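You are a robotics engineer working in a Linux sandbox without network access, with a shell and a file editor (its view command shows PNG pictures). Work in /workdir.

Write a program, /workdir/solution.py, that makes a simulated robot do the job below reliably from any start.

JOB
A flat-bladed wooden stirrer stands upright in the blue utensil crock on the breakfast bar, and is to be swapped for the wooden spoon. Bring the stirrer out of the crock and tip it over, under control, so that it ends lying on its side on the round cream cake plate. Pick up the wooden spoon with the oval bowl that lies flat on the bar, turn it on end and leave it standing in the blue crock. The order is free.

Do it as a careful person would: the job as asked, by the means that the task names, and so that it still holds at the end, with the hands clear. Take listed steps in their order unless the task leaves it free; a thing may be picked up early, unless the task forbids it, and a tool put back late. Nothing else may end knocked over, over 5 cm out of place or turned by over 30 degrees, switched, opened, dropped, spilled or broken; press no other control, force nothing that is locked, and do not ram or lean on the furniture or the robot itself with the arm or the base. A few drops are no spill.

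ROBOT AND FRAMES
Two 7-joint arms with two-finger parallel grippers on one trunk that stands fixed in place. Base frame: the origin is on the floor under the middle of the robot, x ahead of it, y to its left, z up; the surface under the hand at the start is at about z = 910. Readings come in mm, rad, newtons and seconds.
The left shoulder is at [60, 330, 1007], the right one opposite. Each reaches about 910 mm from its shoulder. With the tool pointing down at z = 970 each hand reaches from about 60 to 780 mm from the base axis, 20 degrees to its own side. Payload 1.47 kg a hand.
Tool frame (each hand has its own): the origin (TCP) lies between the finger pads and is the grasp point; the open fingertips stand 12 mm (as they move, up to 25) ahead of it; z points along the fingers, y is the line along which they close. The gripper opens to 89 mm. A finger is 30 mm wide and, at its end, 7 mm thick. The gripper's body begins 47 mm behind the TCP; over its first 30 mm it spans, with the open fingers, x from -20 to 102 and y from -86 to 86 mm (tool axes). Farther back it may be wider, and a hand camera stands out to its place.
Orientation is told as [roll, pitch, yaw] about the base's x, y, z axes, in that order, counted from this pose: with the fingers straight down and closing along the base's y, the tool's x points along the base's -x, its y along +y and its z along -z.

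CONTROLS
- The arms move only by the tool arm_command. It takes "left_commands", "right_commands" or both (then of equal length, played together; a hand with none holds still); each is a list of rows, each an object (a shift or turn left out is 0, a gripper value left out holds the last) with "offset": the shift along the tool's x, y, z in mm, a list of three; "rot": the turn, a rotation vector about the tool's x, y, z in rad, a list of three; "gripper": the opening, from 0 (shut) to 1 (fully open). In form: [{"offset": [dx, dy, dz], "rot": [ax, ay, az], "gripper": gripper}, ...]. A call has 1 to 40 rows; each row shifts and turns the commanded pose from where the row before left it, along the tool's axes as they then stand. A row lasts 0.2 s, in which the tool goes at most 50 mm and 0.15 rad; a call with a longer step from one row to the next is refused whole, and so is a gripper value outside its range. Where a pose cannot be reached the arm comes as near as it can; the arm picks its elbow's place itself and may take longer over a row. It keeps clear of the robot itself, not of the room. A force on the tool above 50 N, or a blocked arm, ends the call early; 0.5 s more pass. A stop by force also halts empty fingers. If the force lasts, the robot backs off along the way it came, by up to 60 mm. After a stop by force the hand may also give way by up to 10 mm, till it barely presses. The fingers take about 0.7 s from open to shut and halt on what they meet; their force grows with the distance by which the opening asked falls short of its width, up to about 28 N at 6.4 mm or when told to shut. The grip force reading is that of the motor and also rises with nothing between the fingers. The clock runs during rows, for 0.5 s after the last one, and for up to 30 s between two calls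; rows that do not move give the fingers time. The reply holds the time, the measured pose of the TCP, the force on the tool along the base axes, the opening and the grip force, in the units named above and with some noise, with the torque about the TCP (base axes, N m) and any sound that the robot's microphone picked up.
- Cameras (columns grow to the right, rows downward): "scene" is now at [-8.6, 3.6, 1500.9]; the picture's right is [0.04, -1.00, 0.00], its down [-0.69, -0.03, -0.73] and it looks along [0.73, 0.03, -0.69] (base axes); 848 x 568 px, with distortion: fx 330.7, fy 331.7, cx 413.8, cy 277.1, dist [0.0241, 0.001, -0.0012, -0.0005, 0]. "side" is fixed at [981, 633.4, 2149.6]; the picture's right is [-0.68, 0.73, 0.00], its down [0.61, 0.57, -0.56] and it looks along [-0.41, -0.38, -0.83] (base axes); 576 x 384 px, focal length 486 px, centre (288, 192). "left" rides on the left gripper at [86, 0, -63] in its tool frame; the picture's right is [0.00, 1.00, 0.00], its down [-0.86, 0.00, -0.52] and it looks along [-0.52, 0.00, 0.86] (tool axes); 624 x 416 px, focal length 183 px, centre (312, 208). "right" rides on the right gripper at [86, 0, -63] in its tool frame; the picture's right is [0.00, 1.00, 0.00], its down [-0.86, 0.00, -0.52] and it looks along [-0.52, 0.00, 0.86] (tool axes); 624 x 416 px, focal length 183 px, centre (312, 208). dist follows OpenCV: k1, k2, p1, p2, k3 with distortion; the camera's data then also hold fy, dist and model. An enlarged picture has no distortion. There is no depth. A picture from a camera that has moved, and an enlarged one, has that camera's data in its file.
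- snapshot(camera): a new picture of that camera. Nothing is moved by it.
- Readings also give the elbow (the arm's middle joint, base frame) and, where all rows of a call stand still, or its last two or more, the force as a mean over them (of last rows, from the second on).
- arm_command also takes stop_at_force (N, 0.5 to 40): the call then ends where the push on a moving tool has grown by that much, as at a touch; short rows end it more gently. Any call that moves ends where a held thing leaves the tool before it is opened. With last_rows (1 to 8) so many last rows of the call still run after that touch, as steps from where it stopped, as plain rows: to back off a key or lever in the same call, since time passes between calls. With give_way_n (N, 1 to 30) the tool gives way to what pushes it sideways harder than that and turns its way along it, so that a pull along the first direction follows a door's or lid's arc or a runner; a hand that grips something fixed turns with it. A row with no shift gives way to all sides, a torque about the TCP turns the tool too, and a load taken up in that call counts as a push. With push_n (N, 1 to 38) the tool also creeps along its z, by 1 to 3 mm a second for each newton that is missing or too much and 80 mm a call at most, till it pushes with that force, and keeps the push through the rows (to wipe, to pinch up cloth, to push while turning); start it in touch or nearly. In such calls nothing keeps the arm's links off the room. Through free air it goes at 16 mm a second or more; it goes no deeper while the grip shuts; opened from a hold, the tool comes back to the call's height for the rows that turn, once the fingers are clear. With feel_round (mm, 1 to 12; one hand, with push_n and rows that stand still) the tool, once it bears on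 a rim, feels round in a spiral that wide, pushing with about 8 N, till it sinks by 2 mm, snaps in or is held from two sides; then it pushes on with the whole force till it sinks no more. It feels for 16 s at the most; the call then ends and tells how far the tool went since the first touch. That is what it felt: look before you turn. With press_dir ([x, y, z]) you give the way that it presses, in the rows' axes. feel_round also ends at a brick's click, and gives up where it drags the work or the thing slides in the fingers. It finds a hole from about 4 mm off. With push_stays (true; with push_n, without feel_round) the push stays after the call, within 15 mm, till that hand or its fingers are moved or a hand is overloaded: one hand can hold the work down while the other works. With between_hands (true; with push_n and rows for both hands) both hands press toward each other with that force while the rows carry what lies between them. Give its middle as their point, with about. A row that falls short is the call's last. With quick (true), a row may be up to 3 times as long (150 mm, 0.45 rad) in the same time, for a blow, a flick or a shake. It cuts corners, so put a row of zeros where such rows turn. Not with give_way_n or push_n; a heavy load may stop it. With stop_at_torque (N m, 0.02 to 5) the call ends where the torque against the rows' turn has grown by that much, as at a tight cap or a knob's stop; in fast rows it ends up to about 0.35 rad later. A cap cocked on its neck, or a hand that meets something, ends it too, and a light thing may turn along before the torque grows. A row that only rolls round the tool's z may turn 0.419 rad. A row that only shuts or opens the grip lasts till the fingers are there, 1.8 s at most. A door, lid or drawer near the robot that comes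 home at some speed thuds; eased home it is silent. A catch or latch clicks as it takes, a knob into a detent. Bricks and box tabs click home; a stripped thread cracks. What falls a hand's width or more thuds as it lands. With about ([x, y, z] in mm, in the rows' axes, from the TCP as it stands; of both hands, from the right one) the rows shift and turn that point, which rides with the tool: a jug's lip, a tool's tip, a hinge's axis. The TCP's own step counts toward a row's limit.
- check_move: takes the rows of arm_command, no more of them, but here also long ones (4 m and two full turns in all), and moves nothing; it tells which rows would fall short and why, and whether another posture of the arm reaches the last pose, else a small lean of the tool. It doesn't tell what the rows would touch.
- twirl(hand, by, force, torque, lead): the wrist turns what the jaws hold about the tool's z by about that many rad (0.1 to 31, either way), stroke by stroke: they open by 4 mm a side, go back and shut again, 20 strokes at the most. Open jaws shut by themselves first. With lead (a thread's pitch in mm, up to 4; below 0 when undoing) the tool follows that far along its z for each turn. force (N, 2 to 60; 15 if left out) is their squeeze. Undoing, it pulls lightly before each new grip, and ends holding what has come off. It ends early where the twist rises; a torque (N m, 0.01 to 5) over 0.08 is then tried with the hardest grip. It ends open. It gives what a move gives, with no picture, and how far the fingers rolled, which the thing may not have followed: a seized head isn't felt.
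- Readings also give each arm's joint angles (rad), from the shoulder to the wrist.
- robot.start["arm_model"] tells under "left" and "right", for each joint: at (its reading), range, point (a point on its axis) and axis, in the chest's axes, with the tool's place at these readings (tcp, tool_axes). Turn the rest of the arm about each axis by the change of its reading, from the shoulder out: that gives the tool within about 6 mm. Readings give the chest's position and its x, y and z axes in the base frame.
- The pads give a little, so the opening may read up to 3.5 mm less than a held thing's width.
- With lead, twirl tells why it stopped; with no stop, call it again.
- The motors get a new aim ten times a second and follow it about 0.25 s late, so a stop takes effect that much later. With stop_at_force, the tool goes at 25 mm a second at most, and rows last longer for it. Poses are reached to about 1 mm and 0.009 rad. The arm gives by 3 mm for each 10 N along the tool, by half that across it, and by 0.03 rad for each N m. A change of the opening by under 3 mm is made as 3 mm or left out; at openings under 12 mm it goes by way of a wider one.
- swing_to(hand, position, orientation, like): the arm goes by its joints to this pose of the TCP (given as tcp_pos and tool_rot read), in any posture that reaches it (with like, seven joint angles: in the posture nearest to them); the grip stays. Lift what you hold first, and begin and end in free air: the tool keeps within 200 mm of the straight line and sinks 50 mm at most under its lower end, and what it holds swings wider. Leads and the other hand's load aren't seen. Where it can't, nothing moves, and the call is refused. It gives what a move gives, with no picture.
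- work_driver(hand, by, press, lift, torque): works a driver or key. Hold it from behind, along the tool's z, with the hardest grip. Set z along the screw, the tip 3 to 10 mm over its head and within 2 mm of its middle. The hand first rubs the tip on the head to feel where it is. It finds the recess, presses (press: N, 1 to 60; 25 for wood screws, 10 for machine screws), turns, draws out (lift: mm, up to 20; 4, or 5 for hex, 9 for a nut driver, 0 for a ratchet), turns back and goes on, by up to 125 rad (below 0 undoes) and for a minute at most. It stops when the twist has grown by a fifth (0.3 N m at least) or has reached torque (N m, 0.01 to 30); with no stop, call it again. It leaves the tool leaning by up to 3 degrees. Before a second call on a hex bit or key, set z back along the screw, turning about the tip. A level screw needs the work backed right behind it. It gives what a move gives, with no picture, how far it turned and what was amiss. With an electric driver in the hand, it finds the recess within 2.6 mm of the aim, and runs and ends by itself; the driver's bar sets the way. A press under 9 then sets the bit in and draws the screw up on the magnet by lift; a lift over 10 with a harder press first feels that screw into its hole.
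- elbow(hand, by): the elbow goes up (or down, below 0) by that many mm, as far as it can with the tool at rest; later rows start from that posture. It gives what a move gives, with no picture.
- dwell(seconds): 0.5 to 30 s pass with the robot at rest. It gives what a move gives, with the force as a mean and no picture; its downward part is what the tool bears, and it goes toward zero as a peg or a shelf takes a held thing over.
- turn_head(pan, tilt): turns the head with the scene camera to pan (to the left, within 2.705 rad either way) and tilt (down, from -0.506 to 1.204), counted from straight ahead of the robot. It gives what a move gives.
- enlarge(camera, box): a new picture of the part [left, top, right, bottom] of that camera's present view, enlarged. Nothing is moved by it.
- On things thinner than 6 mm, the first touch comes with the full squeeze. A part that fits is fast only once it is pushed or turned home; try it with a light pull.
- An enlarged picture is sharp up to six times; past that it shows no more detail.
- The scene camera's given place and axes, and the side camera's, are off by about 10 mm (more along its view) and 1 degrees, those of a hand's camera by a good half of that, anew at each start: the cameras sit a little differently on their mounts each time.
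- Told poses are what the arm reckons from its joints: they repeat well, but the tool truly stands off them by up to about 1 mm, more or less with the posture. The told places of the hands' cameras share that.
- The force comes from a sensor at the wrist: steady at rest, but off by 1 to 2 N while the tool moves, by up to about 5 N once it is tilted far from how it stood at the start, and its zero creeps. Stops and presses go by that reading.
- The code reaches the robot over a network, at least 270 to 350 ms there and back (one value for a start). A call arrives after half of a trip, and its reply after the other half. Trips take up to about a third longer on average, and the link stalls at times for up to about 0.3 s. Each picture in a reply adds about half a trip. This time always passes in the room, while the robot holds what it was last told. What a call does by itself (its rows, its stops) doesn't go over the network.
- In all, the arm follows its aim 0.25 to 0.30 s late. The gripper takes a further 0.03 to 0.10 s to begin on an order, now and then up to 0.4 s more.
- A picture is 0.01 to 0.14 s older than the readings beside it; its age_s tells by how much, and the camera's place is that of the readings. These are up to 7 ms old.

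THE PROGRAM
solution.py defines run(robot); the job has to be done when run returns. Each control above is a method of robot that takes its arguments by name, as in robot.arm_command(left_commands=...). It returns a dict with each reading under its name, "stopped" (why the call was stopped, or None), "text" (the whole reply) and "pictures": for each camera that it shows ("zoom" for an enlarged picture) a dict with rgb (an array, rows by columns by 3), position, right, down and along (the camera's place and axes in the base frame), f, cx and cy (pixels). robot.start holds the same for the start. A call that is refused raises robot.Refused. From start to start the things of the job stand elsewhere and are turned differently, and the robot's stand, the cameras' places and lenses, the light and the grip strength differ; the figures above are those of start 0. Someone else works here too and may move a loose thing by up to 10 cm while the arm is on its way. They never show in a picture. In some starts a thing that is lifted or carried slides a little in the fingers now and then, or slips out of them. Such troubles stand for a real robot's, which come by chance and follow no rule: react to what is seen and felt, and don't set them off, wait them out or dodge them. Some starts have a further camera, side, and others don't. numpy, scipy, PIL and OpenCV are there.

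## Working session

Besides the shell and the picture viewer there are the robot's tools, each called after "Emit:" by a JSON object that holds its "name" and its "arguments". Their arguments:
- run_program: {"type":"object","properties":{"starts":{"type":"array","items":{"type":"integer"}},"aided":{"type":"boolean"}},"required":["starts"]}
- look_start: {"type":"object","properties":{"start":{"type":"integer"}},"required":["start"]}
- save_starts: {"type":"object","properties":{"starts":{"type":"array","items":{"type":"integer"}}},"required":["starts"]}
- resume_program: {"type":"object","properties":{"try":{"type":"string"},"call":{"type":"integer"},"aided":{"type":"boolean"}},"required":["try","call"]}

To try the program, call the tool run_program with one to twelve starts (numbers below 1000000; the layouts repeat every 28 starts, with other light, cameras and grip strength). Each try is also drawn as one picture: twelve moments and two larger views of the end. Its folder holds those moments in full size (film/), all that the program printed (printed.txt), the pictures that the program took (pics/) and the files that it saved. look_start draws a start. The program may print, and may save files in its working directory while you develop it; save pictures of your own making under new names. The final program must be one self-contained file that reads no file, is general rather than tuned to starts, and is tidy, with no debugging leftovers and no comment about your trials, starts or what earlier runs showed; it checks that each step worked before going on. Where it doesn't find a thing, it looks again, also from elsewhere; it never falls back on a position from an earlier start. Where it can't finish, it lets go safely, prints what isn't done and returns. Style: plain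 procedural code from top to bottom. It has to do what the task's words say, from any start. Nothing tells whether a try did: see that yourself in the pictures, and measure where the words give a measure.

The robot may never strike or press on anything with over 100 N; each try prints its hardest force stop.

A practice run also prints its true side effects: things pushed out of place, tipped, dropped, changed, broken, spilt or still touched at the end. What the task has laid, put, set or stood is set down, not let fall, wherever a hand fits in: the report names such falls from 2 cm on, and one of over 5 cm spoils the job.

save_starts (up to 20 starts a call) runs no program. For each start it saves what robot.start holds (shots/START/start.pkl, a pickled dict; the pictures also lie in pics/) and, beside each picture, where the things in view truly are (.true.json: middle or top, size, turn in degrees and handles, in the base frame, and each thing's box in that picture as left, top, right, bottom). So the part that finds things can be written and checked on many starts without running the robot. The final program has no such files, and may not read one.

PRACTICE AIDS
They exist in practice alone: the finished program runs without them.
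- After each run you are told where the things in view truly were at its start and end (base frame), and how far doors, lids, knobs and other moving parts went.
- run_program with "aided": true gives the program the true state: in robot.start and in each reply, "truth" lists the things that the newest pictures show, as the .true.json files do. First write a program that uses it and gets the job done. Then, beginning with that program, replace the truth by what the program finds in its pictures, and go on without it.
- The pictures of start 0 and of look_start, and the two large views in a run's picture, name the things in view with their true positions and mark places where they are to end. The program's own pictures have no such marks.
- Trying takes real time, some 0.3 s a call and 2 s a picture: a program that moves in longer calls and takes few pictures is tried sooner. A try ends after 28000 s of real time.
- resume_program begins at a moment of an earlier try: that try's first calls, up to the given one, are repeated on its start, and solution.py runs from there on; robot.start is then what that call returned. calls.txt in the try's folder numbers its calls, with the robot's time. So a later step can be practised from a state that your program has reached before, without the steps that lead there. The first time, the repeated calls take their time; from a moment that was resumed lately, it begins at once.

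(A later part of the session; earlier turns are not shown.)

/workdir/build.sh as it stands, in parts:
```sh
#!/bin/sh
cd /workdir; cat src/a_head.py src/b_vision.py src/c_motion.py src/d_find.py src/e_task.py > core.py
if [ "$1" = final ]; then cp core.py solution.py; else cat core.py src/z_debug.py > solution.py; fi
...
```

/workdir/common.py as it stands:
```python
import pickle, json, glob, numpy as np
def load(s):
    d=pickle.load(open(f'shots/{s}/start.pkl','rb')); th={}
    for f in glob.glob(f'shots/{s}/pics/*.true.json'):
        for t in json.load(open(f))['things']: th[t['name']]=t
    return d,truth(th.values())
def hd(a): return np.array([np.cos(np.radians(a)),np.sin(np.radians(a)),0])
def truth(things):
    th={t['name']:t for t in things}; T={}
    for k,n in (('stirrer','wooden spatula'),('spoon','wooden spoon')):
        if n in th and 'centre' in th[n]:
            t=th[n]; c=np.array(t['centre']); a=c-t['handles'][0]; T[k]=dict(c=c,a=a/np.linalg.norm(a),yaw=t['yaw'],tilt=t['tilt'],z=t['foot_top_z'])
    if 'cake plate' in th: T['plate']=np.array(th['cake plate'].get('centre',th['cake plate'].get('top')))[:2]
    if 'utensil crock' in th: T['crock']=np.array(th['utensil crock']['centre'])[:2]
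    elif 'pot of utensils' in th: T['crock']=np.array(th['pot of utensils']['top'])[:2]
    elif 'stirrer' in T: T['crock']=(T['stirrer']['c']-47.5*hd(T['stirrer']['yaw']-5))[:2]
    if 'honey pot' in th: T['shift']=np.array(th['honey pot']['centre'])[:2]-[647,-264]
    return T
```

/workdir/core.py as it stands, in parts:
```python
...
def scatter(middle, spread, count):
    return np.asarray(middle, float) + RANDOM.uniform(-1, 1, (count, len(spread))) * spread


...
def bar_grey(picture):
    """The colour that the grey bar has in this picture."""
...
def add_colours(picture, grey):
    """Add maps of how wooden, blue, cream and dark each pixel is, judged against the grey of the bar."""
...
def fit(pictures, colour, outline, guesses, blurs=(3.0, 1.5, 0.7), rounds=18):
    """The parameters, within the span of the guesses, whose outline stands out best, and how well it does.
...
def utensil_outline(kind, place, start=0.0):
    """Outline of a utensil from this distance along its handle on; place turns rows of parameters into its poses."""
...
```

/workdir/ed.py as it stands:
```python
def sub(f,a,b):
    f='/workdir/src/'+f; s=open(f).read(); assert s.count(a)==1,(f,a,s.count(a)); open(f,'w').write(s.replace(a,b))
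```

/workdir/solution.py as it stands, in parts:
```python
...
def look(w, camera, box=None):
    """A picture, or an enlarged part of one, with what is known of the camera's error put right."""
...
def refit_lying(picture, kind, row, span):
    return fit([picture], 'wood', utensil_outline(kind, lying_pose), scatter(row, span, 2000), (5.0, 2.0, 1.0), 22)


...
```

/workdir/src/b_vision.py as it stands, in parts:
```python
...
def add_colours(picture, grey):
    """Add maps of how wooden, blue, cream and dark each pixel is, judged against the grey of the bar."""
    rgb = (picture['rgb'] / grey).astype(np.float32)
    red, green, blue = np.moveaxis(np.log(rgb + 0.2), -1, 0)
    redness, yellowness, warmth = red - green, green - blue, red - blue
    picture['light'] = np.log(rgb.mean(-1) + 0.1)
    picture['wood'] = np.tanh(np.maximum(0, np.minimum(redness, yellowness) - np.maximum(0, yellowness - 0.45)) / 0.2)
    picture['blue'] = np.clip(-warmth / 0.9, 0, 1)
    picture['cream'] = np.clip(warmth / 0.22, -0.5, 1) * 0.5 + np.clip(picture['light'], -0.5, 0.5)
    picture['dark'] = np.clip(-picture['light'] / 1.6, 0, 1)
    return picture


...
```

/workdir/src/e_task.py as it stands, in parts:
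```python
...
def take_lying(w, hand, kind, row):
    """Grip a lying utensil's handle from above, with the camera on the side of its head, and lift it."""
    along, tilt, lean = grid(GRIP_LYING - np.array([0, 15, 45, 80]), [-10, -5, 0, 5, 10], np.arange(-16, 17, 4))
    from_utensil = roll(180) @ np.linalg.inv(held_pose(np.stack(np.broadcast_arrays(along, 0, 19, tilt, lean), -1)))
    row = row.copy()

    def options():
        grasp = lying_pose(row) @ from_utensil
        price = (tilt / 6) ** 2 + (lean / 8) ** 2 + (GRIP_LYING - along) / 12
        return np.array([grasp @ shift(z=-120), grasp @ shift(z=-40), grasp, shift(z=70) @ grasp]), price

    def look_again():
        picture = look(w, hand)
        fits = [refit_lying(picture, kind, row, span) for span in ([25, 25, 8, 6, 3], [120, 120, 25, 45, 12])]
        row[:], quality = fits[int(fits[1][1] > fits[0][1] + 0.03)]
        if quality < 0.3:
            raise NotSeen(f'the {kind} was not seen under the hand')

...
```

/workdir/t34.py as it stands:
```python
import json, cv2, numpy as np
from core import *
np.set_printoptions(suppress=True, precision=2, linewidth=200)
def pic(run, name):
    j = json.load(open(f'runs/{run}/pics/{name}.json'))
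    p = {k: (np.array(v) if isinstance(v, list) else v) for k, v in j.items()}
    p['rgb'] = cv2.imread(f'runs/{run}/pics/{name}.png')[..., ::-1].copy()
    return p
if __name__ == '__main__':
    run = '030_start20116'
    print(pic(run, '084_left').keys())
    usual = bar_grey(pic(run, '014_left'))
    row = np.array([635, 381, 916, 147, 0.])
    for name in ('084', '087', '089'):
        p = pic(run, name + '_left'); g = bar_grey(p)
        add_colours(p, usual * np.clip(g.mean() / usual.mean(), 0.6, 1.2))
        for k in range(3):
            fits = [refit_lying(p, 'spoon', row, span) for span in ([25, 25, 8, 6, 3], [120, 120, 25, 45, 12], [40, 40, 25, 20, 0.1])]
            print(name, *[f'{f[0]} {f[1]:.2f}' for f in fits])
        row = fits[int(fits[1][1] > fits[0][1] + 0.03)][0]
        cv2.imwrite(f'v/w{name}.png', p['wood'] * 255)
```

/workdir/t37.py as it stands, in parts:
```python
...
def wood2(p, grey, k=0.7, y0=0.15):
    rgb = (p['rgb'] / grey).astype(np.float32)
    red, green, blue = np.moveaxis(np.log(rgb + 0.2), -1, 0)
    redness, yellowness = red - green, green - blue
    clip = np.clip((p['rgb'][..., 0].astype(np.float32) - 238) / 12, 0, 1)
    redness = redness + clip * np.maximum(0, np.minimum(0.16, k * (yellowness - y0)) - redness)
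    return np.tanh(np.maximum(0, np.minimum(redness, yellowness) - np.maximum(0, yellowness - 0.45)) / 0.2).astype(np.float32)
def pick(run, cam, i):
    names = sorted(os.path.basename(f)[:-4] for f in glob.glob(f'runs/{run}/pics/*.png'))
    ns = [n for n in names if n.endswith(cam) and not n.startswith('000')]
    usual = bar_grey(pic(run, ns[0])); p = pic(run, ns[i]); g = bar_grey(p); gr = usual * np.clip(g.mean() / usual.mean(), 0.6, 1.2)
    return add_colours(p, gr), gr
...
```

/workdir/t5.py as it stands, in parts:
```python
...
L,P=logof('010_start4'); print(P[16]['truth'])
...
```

```bash
cd /workdir && python - <<'E'
import glob,re
for f in sorted(glob.glob('runs/029_*/printed.txt')+glob.glob('runs/015_*/printed.txt')+glob.glob('runs/014_*/printed.txt')):
    L=[l for l in open(f) if l.strip() and 'TRUE' not in l]; out=[]
    on=False
    for i,l in enumerate(L):
        if l.startswith('>>'): on='take_lying' in l
        if on and 'gripped' in l:
            fits=[x for x in L[:i-1] if 'fit wood' in x][-2:]
            g=[x for x in L[:i] if 'glide' in x][-1]
            z=[re.findall(r'\[([^\]]*)\]',x)[1].split()[2] for x in fits]
            a=re.findall(r'\[([^\]]*)\]',g)
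            out.append(f"z{z} at {a[0].split()[2]} goal {a[1].split()[2]} {'T' if 'True' in g else 'NO TOUCH'}")
    print(f.split('/')[1], ' | '.join(out))
E
```

```text
014_start10 z['920.8', '920.8'] at 936.2 goal 935.9 NO TOUCH
014_start12 z['916.9', '908.8'] at 937.2 goal 937. NO TOUCH
014_start13 z['920.9', '921.'] at 935.6 goal 935.6 NO TOUCH
014_start14 z['925.', '925.'] at 935.5 goal 936. NO TOUCH
014_start15 z['921.', '920.9'] at 936.2 goal 936.5 NO TOUCH
014_start16 z['921.9', '921.9'] at 935.8 goal 936.1 NO TOUCH
014_start17 z['919.4', '919.5'] at 934.2 goal 934.4 NO TOUCH
014_start18 z['920.5', '920.6'] at 935.9 goal 936.2 NO TOUCH
014_start19 z['921.2', '921.2'] at 936.4 goal 936.4 NO TOUCH
014_start20 z['921.2', '921.1'] at 935.5 goal 935.9 NO TOUCH
014_start21 z['914.2', '911.2'] at 937.2 goal 937. NO TOUCH
014_start22 z['923.1', '923.1'] at 937. goal 937.4 NO TOUCH | z['923.3', '923.3'] at 937. goal 937.4 NO TOUCH | z['923.', '923.'] at 936.9 goal 937.2 NO TOUCH | z['923.1', '923.'] at 936.9 goal 937.1 NO TOUCH
015_start0 z['921.7', '921.8'] at 935.6 goal 935.9 NO TOUCH | z['921.6', '921.6'] at 935.8 goal 935.9 NO TOUCH | z['909.6', '905.3'] at 940.6 goal 940.6 NO TOUCH | z['917.3', '917.3'] at 940. goal 940. NO TOUCH | z['911.', '911.'] at 940.3 goal 940.3 NO TOUCH | z['917.7', '917.7'] at 939.9 goal 940. NO TOUCH
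015_start14 z['922.1', '922.'] at 935.7 goal 936. NO TOUCH
015_start16 z['921.6', '921.6'] at 936.3 goal 936.2 NO TOUCH
015_start2 z['921.', '921.1'] at 936. goal 936.4 NO TOUCH
015_start21 z['914.2', '911.5'] at 936.6 goal 936.7 NO TOUCH
015_start23 z['922.2', '921.9'] at 936.2 goal 936.3 NO TOUCH | z['922.', '922.'] at 935.8 goal 936. NO TOUCH
015_start24 z['922.1', '922.2'] at 935.9 goal 936. NO TOUCH
015_start25 
015_start26 z['922.3', '922.2'] at 936.1 goal 936. NO TOUCH
015_start27 z['919.5', '919.6'] at 935.7 goal 936. NO TOUCH
015_start5 z['920.9', '920.8'] at 936.5 goal 936.7 NO TOUCH
015_start9 z['920.9', '921.'] at 935.4 goal 935.4 NO TOUCH
029_start2803 z['920.6', '920.6'] at 935.5 goal 926.7 T
029_start2816 z['921.7', '921.8'] at 935.6 goal 927.1 T
029_start2832 z['923.8', '923.9'] at 936.3 goal 929.1 T
029_start2861 z['921.7', '921.6'] at 936. goal 927.8 T | z['921.4', '921.4'] at 935.9 goal 927.6 T | z['920.8', '920.9'] at 936.1 goal 927.1 T
029_start2890 z['921.6', '921.4'] at 935. goal 927.6 T
029_start2919 z['921.', '921.'] at 935.7 goal 927.2 T | z['921.3', '921.3'] at 936. goal 927.6 T
029_start2948 z['921.7', '921.7'] at 935.6 goal 927.2 T | z['918.6', '918.5'] at 935.2 goal 923.2 T
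029_start2978 z['917.5', '922.4'] at 937.3 goal 925.8 T
029_start3007 z['919.7', '919.8'] at 937.7 goal 924.7 T
029_start3036 z['922.6', '922.6'] at 936.7 goal 928.7 T | z['918.8', '918.7'] at 936.4 goal 923.5 T
029_start3065 z['920.9', '920.8'] at 935. goal 926.1 T
029_start6316 z['921.8', '921.9'] at 935.2 goal 927.2 T
```

```bash
cd /workdir && cat > t39.py <<'E'
from t37 import *
from common import load
from multiprocessing import Pool
def job(d):
    run = os.path.basename(d); s = int(run.split('start')[1]); T = load(s % 28)[1]
    names = sorted(os.path.basename(f)[:-4] for f in glob.glob(d + '/pics/*.png'))
    usual = bar_grey(pic(run, [n for n in names if n.endswith('scene')][1]))
    if usual[0] < 183: return ''
    line = run + str(np.round(usual))
    for n in [n for n in names if n.endswith('zoom')][-1:]:
        p = pic(run, n); g = bar_grey(p); gr = usual * np.clip(g.mean() / usual.mean(), 0.6, 1.2); add_colours(p, gr)
        for k in (0, 1):
            if k: p['wood'] = wood2(p, gr, 0.8, 0.12)
            r, q = fit([p], 'wood', utensil_outline('stirrer', lying_pose), scatter([*T['plate'], 933, 0, 0], [40, 40, 25, 200, 3], 12000), (5., 2., 1.), 22)
            line += f' | {q:.2f} {np.round(r)}'
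    return line
with Pool(2) as P:
    for r in P.imap(job, sorted(glob.glob('runs/030_*') + glob.glob('runs/020_*') + glob.glob('runs/029_*'))):
        if r: print(r)
E
OMP_NUM_THREADS=1 python t39.py
```

```text
020_start11807[185. 181. 181.] | 0.55 [ 360. -281.  937.   51.    1.] | 0.55 [ 360. -281.  936.   51.    1.]
020_start3137[203. 203. 199.] | 0.53 [ 404. -321.  927.  101.    1.] | 0.53 [ 405. -321.  926.  101.    1.]
020_start4102[192. 175. 166.] | 0.57 [ 470. -317.  955.  -60.   -2.] | 0.57 [ 470. -316.  955.  -60.   -2.]
020_start8549[204. 196. 192.] | 0.51 [ 416. -398.  920.   74.    3.] | 0.50 [ 404. -393.  933.   71.   -0.]
029_start2803[211. 200. 191.] | 0.50 [ 418. -383.  954.   74.    2.] | 0.50 [ 418. -383.  954.   74.    2.]
029_start2832[201. 190. 185.] | 0.47 [ 502. -279.  915.  -79.   -3.] | 0.47 [ 502. -279.  915.  -79.   -3.]
029_start2861[203. 189. 167.] | 0.54 [ 445. -335.  937.   63.    2.] | 0.54 [ 445. -335.  937.   63.    2.]
029_start2948[194. 185. 178.] | 0.55 [ 459. -352.  924.   74.    3.] | 0.55 [ 446. -346.  939.   71.   -0.]
029_start3036[198. 173. 159.] | 0.54 [ 430. -208.  954.   84.    2.] | 0.54 [ 430. -208.  953.   84.    2.]
029_start3065[196. 190. 191.] | 0.61 [ 419. -308.  942.  -88.   -3.] | 0.61 [ 419. -309.  942.  -88.   -3.]
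030_start20000[195. 185. 179.] | 0.52 [ 441. -359.  958.   72.    1.] | 0.52 [ 441. -359.  958.   72.    1.]
030_start20029[212. 193. 182.] | 0.51 [ 417. -383.  935.   75.    3.] | 0.51 [ 418. -383.  934.   75.    3.]
030_start20058[186. 167. 160.] | 0.57 [ 500. -341.  936.   72.    2.] | 0.57 [ 500. -341.  937.   72.    2.]
030_start20087[187. 169. 160.] | 0.52 [ 477. -210.  957.   91.    2.] | 0.52 [ 476. -210.  957.   91.    2.]
030_start20116[183. 165. 148.] | 0.46 [ 420. -232.  956.   59.    0.] | 0.46 [ 419. -231.  957.   58.   -1.]
030_start20203[200. 179. 165.] | 0.47 [ 425. -350.  920.   72.    3.] | 0.47 [ 425. -350.  920.   72.    3.]
030_start20261[194. 183. 175.] | 0.48 [ 439. -379.  934.   71.    1.] | 0.49 [ 458. -388.  914.   73.    3.]
030_start20290[190. 175. 161.] | 0.50 [ 410. -384.  948.   69.   -1.] | 0.50 [ 420. -389.  937.   73.    3.]
030_start20319[188. 181. 171.] | 0.52 [ 378. -291.  940.   50.   -0.] | 0.52 [ 379. -291.  940.   50.   -0.]
```

```bash
cd /workdir && python - <<'E'
from ed import sub
sub('b_vision.py', '''    picture['light'] = np.log''', '''    # Where the red is burnt out, the yellowness stands in for it.
    burnt = np.clip((picture['rgb'][..., 0] - 238.0) / 12, 0, 1)
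    redness += burnt * np.maximum(0, np.minimum(0.16, 0.8 * (yellowness - 0.12)) - redness)
    picture['light'] = np.log''')
sub('e_task.py', '''    row = row.copy()
''', '''    row, height = row.copy(), row[2] + 3
''')
sub('e_task.py', '''        picture = look(w, hand)
        fits = [refit_lying(picture, kind, row, span) for span in ([25, 25, 8, 6, 3], [120, 120, 25, 45, 12])]
        row[:], quality = fits[int(fits[1][1] > fits[0][1] + 0.03)]
''', '''        picture, level = look(w, hand), np.r_[row[:2], height, row[3], 0]
        fits = [refit_lying(picture, kind, level, span) for span in ([25, 25, 12, 6, 3], [120, 120, 25, 45, 12])]
        row[:], quality = max(fits, key=lambda found: found[1] - 0.012 * abs(found[0][4]))
''')
E
./build.sh final && awk 'length > 120' solution.py; python - <<'E'
from t37 import *
p, gr = pick('030_start20116', 'left', 7)
print(p['wood'].dtype, abs(p['wood'] - wood2(p, gr, 0.8, 0.12)).max())
print([refit_lying(p, 'spoon', np.array([643, 381, 919, 147, 0.]), s) for s in ([25, 25, 12, 6, 3], [120, 120, 25, 45, 12])])
E
OMP_NUM_THREADS=1 python fake.py 0 12 16 | cut -c1-150; cp solution.py solution_031.py
```

```text
1053 solution.py
float32 5.9604645e-08
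[(array([643.38, 384.06, 915.94, 147.04,   1.69]), np.float32(0.51035196)), (array([643.4 , 384.06, 915.84, 147.03,   1.68]), np.float32(0.51041025))]
start 12 [554.  76.] [643. 381. 916. 147.   0.] [-7. 49. 28.  0. 90.]  Done: the stirrer lies on the plate and the spoon stands in the crock.
  right empty n=3 price=0.1 gap0=40 gap=34 awk=0.3 q=[-0.14  0.1   0.22  1.95  1.53  1.27 -1.88] z=[ 0.16  0.98 -0.15] x=[0.16 0.12 0.98]
  right stirrer n=3 price=0.0 gap0=93 gap=20 awk=0.0 q=[ 0.13 -0.22  0.29  1.98 -0.1   1.41 -0.96] z=[ 0.03 -0.16 -0.99] x=[ 0.18  0.97 -0.15]
  left empty n=3 price=0.0 gap0=121 gap=30 awk=0.1 q=[ 0.02  0.26 -0.19  1.46  0.05  1.42  2.4 ] z=[ 0.  0. -1.] x=[-0.84  0.54  0.  ]
  left spoon n=4 price=0.0 gap0=36 gap=22 awk=0.4 q=[ 0.68  0.01  0.25  1.72 -1.57  1.5   1.74] z=[0.84 0.54 0.1 ] x=[-0.08 -0.05  0.99]
  calls 66 20.3
start 16 [727. 169.] [485. 304. 916. 162.   0.] [-52.  49.  28.   0.  90.]  Done: the stirrer lies on the plate and the spoon stands in the crock.
  right empty n=8 price=0.0 gap0=64 gap=25 awk=0.2 q=[ 0.22  0.43  0.34  2.04 -0.14 -0.86  0.09] z=[ 0.8  0.6 -0. ] x=[ 0.08 -0.11  0.99]
  right stirrer n=3 price=0.0 gap0=58 gap=21 awk=0.0 q=[ 0.17 -0.2  -0.07  1.97 -0.03  1.36 -1.12] z=[ 0.02 -0.02 -1.  ] x=[ 0.34  0.94 -0.01]
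  left empty n=4 price=0.0 gap0=50 gap=30 awk=0.4 q=[-0.85 -0.45  0.71  2.1   0.29  1.4   2.59] z=[ 0.  0. -1.] x=[-0.95  0.31  0.  ]
  left spoon n=5 price=0.0 gap0=36 gap=22 awk=0.2 q=[-0.47  0.23  0.58  1.7  -0.89 -0.4   0.71] z=[ 0.91 -0.4   0.1 ] x=[-0.09  0.04  0.99]
  calls 72 17.7
```

Emit:
{"name": "run_program", "arguments": {"starts": [20348,20377,20406,20435,20464,20493,20522,20551,20580,20609,20638,20667]}}

```text
start 20348: the program ran to its end; ended at 190 s after 115 calls; force stops 0; side effects: none; picture: runs/031_start20348/film.png
truly, at the start (base frame, mm): wooden spatula middle [453.0, -36.0, 1068.0], turned -78.0 degrees; cake plate middle [465.0, -345.0, 919.0], turned 180.0 degrees; wooden spoon middle [701.0, 222.0, 918.0], turned 154.0 degrees; utensil crock middle [448.0, 12.0, 990.0], turned 56.0 degrees
truly, at the end (base frame, mm): wooden spatula middle [465.0, -341.0, 933.0], turned 92.0 degrees; cake plate middle [465.0, -345.0, 919.0], turned 180.0 degrees; wooden spoon middle [466.0, 57.0, 1068.0], turned 73.0 degrees; honey pot middle [647.0, -264.0, 975.0], turned 180.0 degrees; utensil crock middle [448.0, 12.0, 990.0], turned 56.0 degrees
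Done: the stirrer lies on the plate and the spoon stands in the crock.

start 20377: the program ran to its end; ended at 195 s after 114 calls; force stops 0; side effects: none; picture: runs/031_start20377/film.png
truly, at the start (base frame, mm): wooden spatula middle [698.0, 67.0, 1068.0], turned -177.0 degrees; cake plate middle [427.0, -273.0, 919.0], turned 94.0 degrees; wooden spoon middle [558.0, 322.0, 918.0], turned 60.0 degrees; pot of utensils top [746.0, 64.0, 920.0], turned -43.0 degrees
truly, at the end (base frame, mm): wooden spatula middle [429.0, -272.0, 933.0], turned 50.0 degrees; cake plate middle [427.0, -273.0, 919.0], turned 94.0 degrees; wooden spoon middle [700.0, 45.0, 1068.0], turned -152.0 degrees; pot of utensils top [746.0, 64.0, 920.0], turned -43.0 degrees; honey pot middle [647.0, -314.0, 975.0], turned 180.0 degrees
Done: the stirrer lies on the plate and the spoon stands in the crock.

start 20406: the program ran to its end; ended at 237 s after 140 calls; force stops 0; side effects: none; picture: runs/031_start20406/film.png
truly, at the start (base frame, mm): wooden spatula middle [697.0, 17.0, 1068.0], turned -82.0 degrees; cake plate middle [389.0, -269.0, 919.0], turned -81.0 degrees; wooden spoon middle [525.0, 279.0, 918.0], turned 31.0 degrees; honey pot middle [597.0, -264.0, 975.0], turned 180.0 degrees; oil cruet middle [666.0, -178.0, 985.0], turned 180.0 degrees; pepper grinder middle [675.0, -241.0, 979.0], turned 180.0 degrees; utensil crock middle [695.0, 65.0, 990.0], turned 52.0 degrees
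truly, at the end (base frame, mm): wooden spatula middle [391.0, -267.0, 933.0], turned 50.0 degrees; cake plate middle [389.0, -269.0, 919.0], turned -81.0 degrees; wooden spoon middle [650.0, 43.0, 1068.0], turned -153.0 degrees; honey pot middle [597.0, -264.0, 975.0], turned 180.0 degrees; pepper grinder middle [675.0, -241.0, 979.0], turned 180.0 degrees; oil cruet middle [666.0, -178.0, 985.0], turned 180.0 degrees; oil pourer middle [723.0, -350.0, 980.0], turned 136.0 degrees
Setback: the spoon slipped out of the left hand
Done: the stirrer lies on the plate and the spoon stands in the crock.

start 20435: the program ran to its end; ended at 248 s after 146 calls; force stops 0; side effects: none; picture: runs/031_start20435/film.png
truly, at the start (base frame, mm): wooden spatula middle [411.0, 5.0, 1068.0], turned 158.0 degrees; cake plate middle [415.0, -345.0, 919.0], turned 180.0 degrees; wooden spoon middle [513.0, 289.0, 918.0], turned 144.0 degrees; utensil crock middle [453.0, -17.0, 990.0], turned -68.0 degrees; honey pot middle [597.0, -264.0, 975.0], turned 180.0 degrees; pepper grinder middle [675.0, -241.0, 979.0], turned 180.0 degrees; oil cruet middle [666.0, -178.0, 985.0], turned 180.0 degrees
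truly, at the end (base frame, mm): wooden spatula middle [418.0, -343.0, 933.0], turned 70.0 degrees; cake plate middle [415.0, -345.0, 919.0], turned 180.0 degrees; wooden spoon middle [472.0, 28.0, 1068.0], turned 67.0 degrees; honey pot middle [597.0, -264.0, 975.0], turned 180.0 degrees; utensil crock middle [453.0, -17.0, 990.0], turned -68.0 degrees; pepper grinder middle [675.0, -241.0, 979.0], turned 180.0 degrees; oil cruet middle [666.0, -178.0, 985.0], turned 180.0 degrees; oil pourer middle [723.0, -350.0, 980.0], turned 136.0 degrees
Setback: the spoon slipped out of the left hand
Done: the stirrer lies on the plate and the spoon stands in the crock.

start 20464: the program ran to its end; ended at 186 s after 109 calls; force stops 0; side effects: none; picture: runs/031_start20464/film.png
truly, at the start (base frame, mm): wooden spatula middle [637.0, 40.0, 1068.0], turned -148.0 degrees; cake plate middle [515.0, -395.0, 919.0], turned 180.0 degrees; wooden spoon middle [663.0, 223.0, 918.0], turned -176.0 degrees
truly, at the end (base frame, mm): wooden spatula middle [517.0, -393.0, 933.0], turned 69.0 degrees; cake plate middle [515.0, -395.0, 919.0], turned -180.0 degrees; wooden spoon middle [679.0, 111.0, 1069.0], turned 101.0 degrees; honey pot middle [697.0, -314.0, 975.0], turned 180.0 degrees
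truly, parts that move: frother button slides from 0 (shut) to 2 (open) mm: -0 at the start, -0 to -0 on the way, -0 at the end
Done: the stirrer lies on the plate and the spoon stands in the crock.

start 20493: the program ran to its end; ended at 189 s after 112 calls; force stops 0; side effects: none; picture: runs/031_start20493/film.png
truly, at the start (base frame, mm): wooden spatula middle [605.0, 147.0, 1068.0], turned 25.0 degrees; cake plate middle [515.0, -295.0, 919.0], turned -180.0 degrees; wooden spoon middle [785.0, 432.0, 918.0], turned -100.0 degrees; utensil crock middle [560.0, 132.0, 990.0], turned 159.0 degrees; honey pot middle [697.0, -213.0, 975.0], turned 180.0 degrees
truly, at the end (base frame, mm): wooden spatula middle [517.0, -291.0, 933.0], turned 79.0 degrees; cake plate middle [515.0, -295.0, 919.0], turned -180.0 degrees; wooden spoon middle [563.0, 182.0, 1068.0], turned 90.0 degrees; utensil crock middle [560.0, 132.0, 990.0], turned 159.0 degrees; honey pot middle [697.0, -213.0, 975.0], turned 180.0 degrees
truly, parts that move: frother button slides from 0 (shut) to 2 (open) mm: -0 at the start, -0 to -0 on the way, -0 at the end
Done: the stirrer lies on the plate and the spoon stands in the crock.

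start 20522: the program ran to its end; ended at 195 s after 113 calls; force stops 0; side effects: none; picture: runs/031_start20522/film.png
truly, at the start (base frame, mm): wooden spatula middle [581.0, 216.0, 1068.0], turned 80.0 degrees; cake plate middle [465.0, -295.0, 919.0], turned 180.0 degrees; wooden spoon middle [392.0, 412.0, 918.0], turned -107.0 degrees; utensil crock middle [568.0, 170.0, 990.0], turned -146.0 degrees; honey pot middle [647.0, -214.0, 975.0], turned 180.0 degrees; oil cruet middle [716.0, -128.0, 985.0], turned 180.0 degrees; pepper grinder middle [725.0, -191.0, 979.0], turned 180.0 degrees
truly, at the end (base frame, mm): wooden spatula middle [464.0, -294.0, 933.0], turned -110.0 degrees; cake plate middle [465.0, -295.0, 919.0], turned 180.0 degrees; wooden spoon middle [557.0, 217.0, 1069.0], turned 108.0 degrees; utensil crock middle [568.0, 170.0, 990.0], turned -146.0 degrees; honey pot middle [647.0, -214.0, 975.0], turned 180.0 degrees
truly, parts that move: frother button slides from 0 (shut) to 2 (open) mm: -0 at the start, -0 to -0 on the way, -0 at the end
Done: the stirrer lies on the plate and the spoon stands in the crock.

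start 20551: the program ran to its end; ended at 189 s after 115 calls; force stops 0; side effects: none; picture: runs/031_start20551/film.png
truly, at the start (base frame, mm): wooden spatula middle [738.0, 45.0, 1068.0], turned -124.0 degrees; cake plate middle [490.0, -300.0, 919.0], turned 177.0 degrees; wooden spoon middle [640.0, 449.0, 918.0], turned -67.0 degrees
truly, at the end (base frame, mm): wooden spatula middle [489.0, -301.0, 933.0], turned -60.0 degrees; cake plate middle [490.0, -300.0, 919.0], turned 177.0 degrees; wooden spoon middle [750.0, 128.0, 1068.0], turned 116.0 degrees; honey pot middle [697.0, -264.0, 975.0], turned 180.0 degrees
Done: the stirrer lies on the plate and the spoon stands in the crock.

start 20580: the program ran to its end; ended at 171 s after 108 calls; force stops 0; side effects: none; picture: runs/031_start20580/film.png
truly, at the start (base frame, mm): wooden spatula middle [513.0, 110.0, 1068.0], turned -132.0 degrees; cake plate middle [427.0, -283.0, 919.0], turned -3.0 degrees; wooden spoon middle [520.0, 379.0, 918.0], turned -162.0 degrees; utensil crock middle [548.0, 142.0, 990.0], turned 2.0 degrees
truly, at the end (base frame, mm): wooden spatula middle [428.0, -282.0, 933.0], turned 49.0 degrees; cake plate middle [427.0, -283.0, 919.0], turned -3.0 degrees; wooden spoon middle [541.0, 190.0, 1068.0], turned 99.0 degrees; honey pot middle [647.0, -264.0, 975.0], turned 180.0 degrees; utensil crock middle [548.0, 142.0, 990.0], turned 2.0 degrees
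Done: the stirrer lies on the plate and the spoon stands in the crock.

start 20609: the program ran to its end; ended at 188 s after 114 calls; force stops 0; side effects: none; picture: runs/031_start20609/film.png
truly, at the start (base frame, mm): wooden spatula middle [541.0, 131.0, 1068.0], turned 111.0 degrees; cake plate middle [415.0, -345.0, 919.0], turned 180.0 degrees; wooden spoon middle [729.0, 423.0, 918.0], turned -52.0 degrees; utensil crock middle [553.0, 85.0, 990.0], turned -115.0 degrees; honey pot middle [597.0, -264.0, 975.0], turned 180.0 degrees; oil cruet middle [666.0, -178.0, 985.0], turned 180.0 degrees; pepper grinder middle [675.0, -241.0, 979.0], turned 180.0 degrees
truly, at the end (base frame, mm): wooden spatula middle [417.0, -340.0, 933.0], turned 71.0 degrees; cake plate middle [415.0, -345.0, 919.0], turned 180.0 degrees; wooden spoon middle [565.0, 133.0, 1067.0], turned 86.0 degrees; honey pot middle [597.0, -264.0, 975.0], turned 180.0 degrees; pepper grinder middle [675.0, -241.0, 979.0], turned 180.0 degrees; oil cruet middle [666.0, -178.0, 985.0], turned 180.0 degrees; oil pourer middle [723.0, -350.0, 980.0], turned 136.0 degrees; utensil crock middle [553.0, 85.0, 990.0], turned -115.0 degrees
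truly, parts that move: frother button slides from 0 (shut) to 2 (open) mm: -0 at the start, -0 to -0 on the way, -0 at the end
Done: the stirrer lies on the plate and the spoon stands in the crock.

start 20638: the program ran to its end; ended at 189 s after 113 calls; force stops 0; side effects: none; picture: runs/031_start20638/film.png
truly, at the start (base frame, mm): wooden spatula middle [518.0, 161.0, 1068.0], turned 141.0 degrees; cake plate middle [465.0, -345.0, 919.0], turned 180.0 degrees; wooden spoon middle [507.0, 328.0, 918.0], turned -149.0 degrees; utensil crock middle [551.0, 127.0, 990.0], turned -85.0 degrees; honey pot middle [647.0, -264.0, 975.0], turned 180.0 degrees; oil cruet middle [716.0, -178.0, 985.0], turned 180.0 degrees; pepper grinder middle [725.0, -241.0, 979.0], turned 180.0 degrees
truly, at the end (base frame, mm): wooden spatula middle [468.0, -341.0, 933.0], turned 70.0 degrees; cake plate middle [465.0, -345.0, 919.0], turned 180.0 degrees; wooden spoon middle [544.0, 176.0, 1067.0], turned 94.0 degrees; honey pot middle [647.0, -264.0, 975.0], turned 180.0 degrees; utensil crock middle [551.0, 127.0, 990.0], turned -85.0 degrees
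truly, parts that move: frother button slides from 0 (shut) to 2 (open) mm: -0 at the start, -0 to -0 on the way, -0 at the end
Done: the stirrer lies on the plate and the spoon stands in the crock.

start 20667: the program ran to its end; ended at 208 s after 119 calls; force stops 0; side effects: none; picture: runs/031_start20667/film.png
truly, at the start (base frame, mm): wooden spatula middle [462.0, -74.0, 1068.0], turned -145.0 degrees; cake plate middle [415.0, -395.0, 919.0], turned 180.0 degrees; wooden spoon middle [456.0, 351.0, 918.0], turned 23.0 degrees; utensil crock middle [504.0, -50.0, 990.0], turned -11.0 degrees; honey pot middle [597.0, -314.0, 975.0], turned 180.0 degrees
truly, at the end (base frame, mm): wooden spatula middle [416.0, -394.0, 933.0], turned 69.0 degrees; cake plate middle [415.0, -395.0, 919.0], turned 180.0 degrees; wooden spoon middle [524.0, -4.0, 1067.0], turned 69.0 degrees; honey pot middle [597.0, -314.0, 975.0], turned 180.0 degrees; utensil crock middle [504.0, -50.0, 990.0], turned -11.0 degrees; pepper grinder middle [675.0, -291.0, 979.0], turned 180.0 degrees; oil cruet middle [666.0, -228.0, 985.0], turned 180.0 degrees
truly, parts that move: frother button slides from 0 (shut) to 2 (open) mm: -0 at the start, -0 to -0 on the way, -0 at the end
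Done: the stirrer lies on the plate and the spoon stands in the crock.
```

```bash
cd /workdir && cmp solution.py solution_031.py && cmp solution.py runs/031_start20348/solution.py && echo same && python - <<'E'
import cv2, glob, numpy as np
ims = []
for d in sorted(glob.glob('runs/031_*')):
    im = cv2.imread(d + '/film.png')[600:1000, 0:640]
    ims.append(cv2.putText(cv2.resize(im, (560, 350)), d[-5:], (25, 335), 0, 0.9, (0, 0, 255), 2))
cv2.imwrite('v/a.png', np.vstack([np.hstack(ims[i:i + 3]) for i in range(0, 12, 3)]))
E
```

```text
same
```

View /workdir/v/a.png

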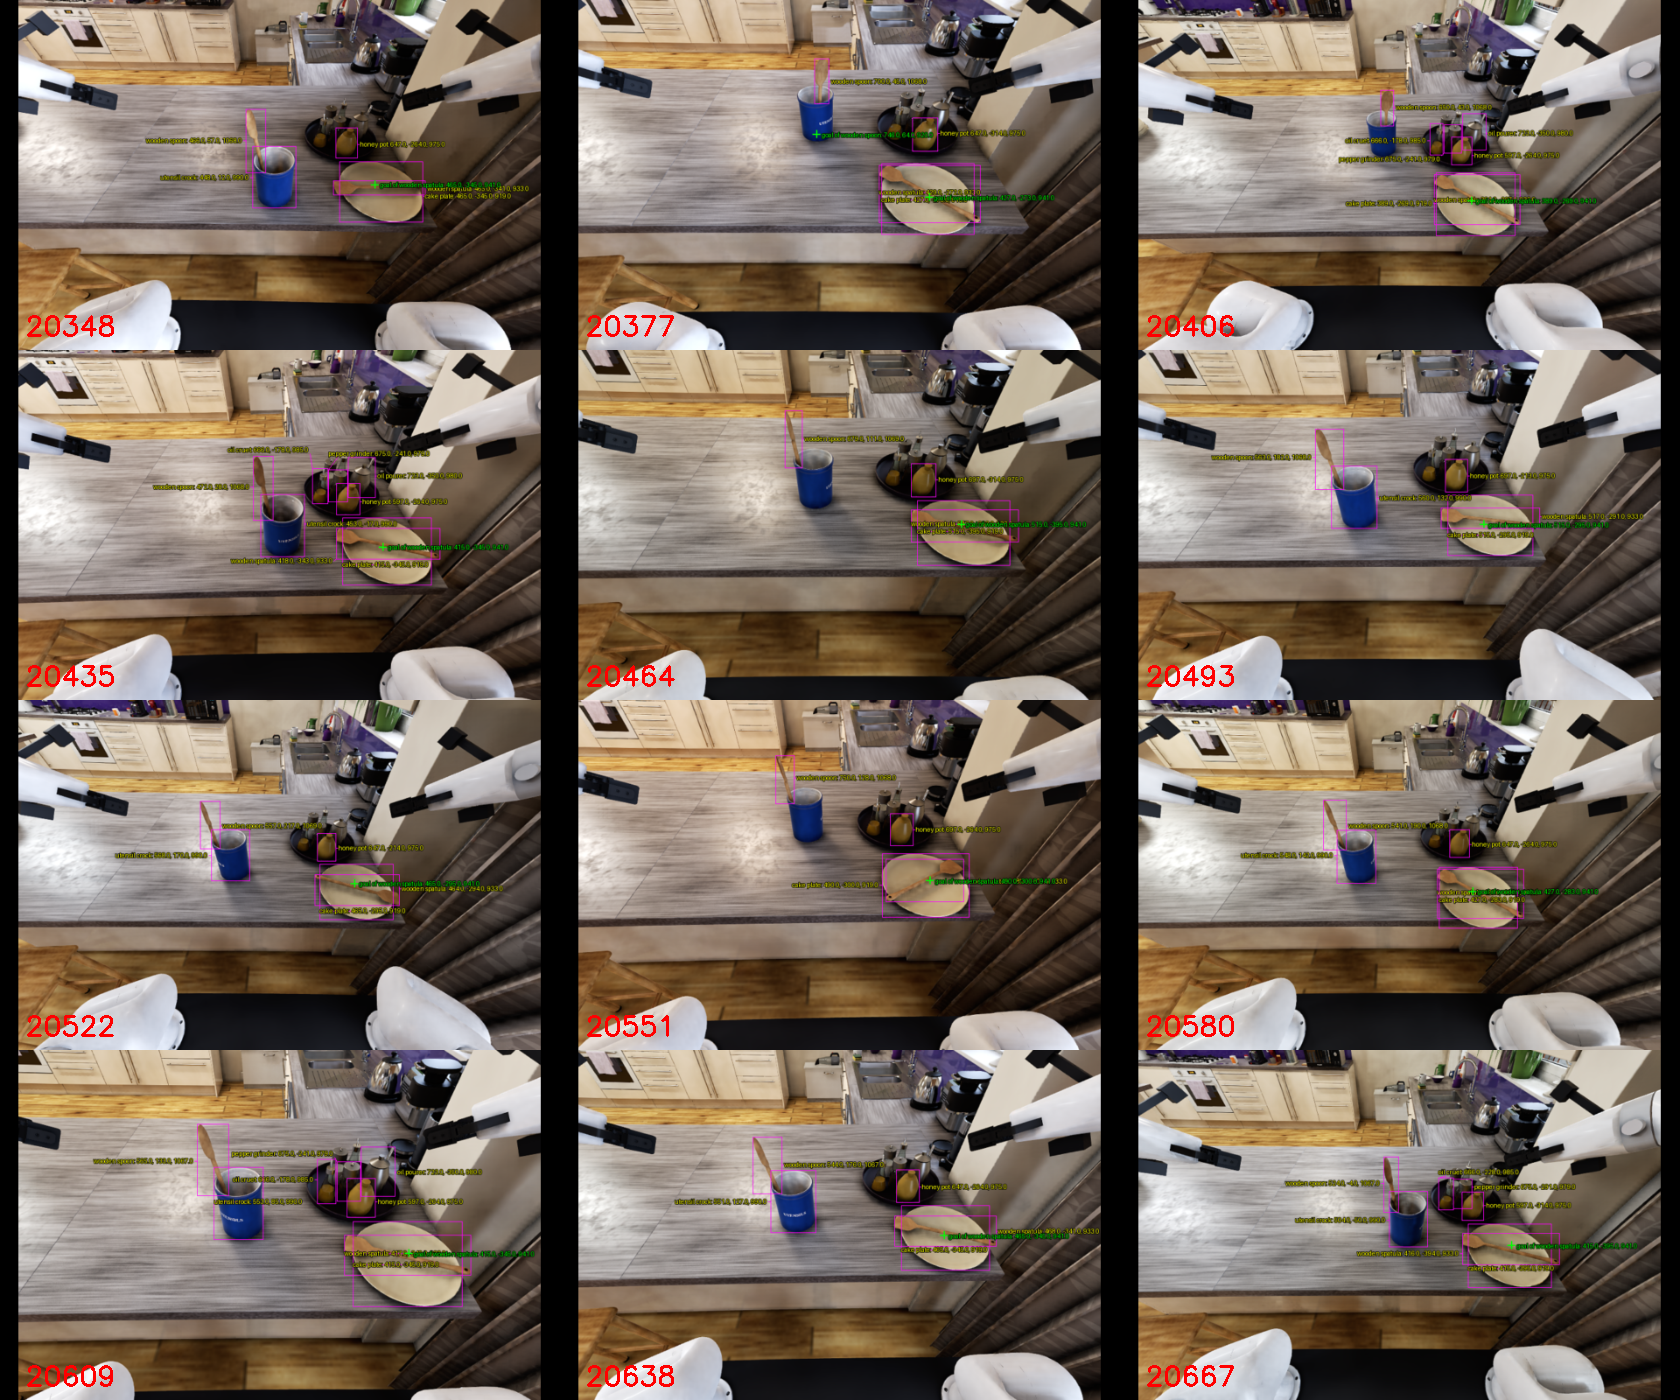

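```bash
cd /workdir && cmp solution.py solution_031.py && echo same && wc -l solution.py && grep -n "open(\|pickle\|truth\|np.load\|imread\|imwrite" solution.py; ls runs | tail -5
```

```text
same
1053 solution.py
031_start20551
031_start20580
031_start20609
031_start20638
031_start20667
```

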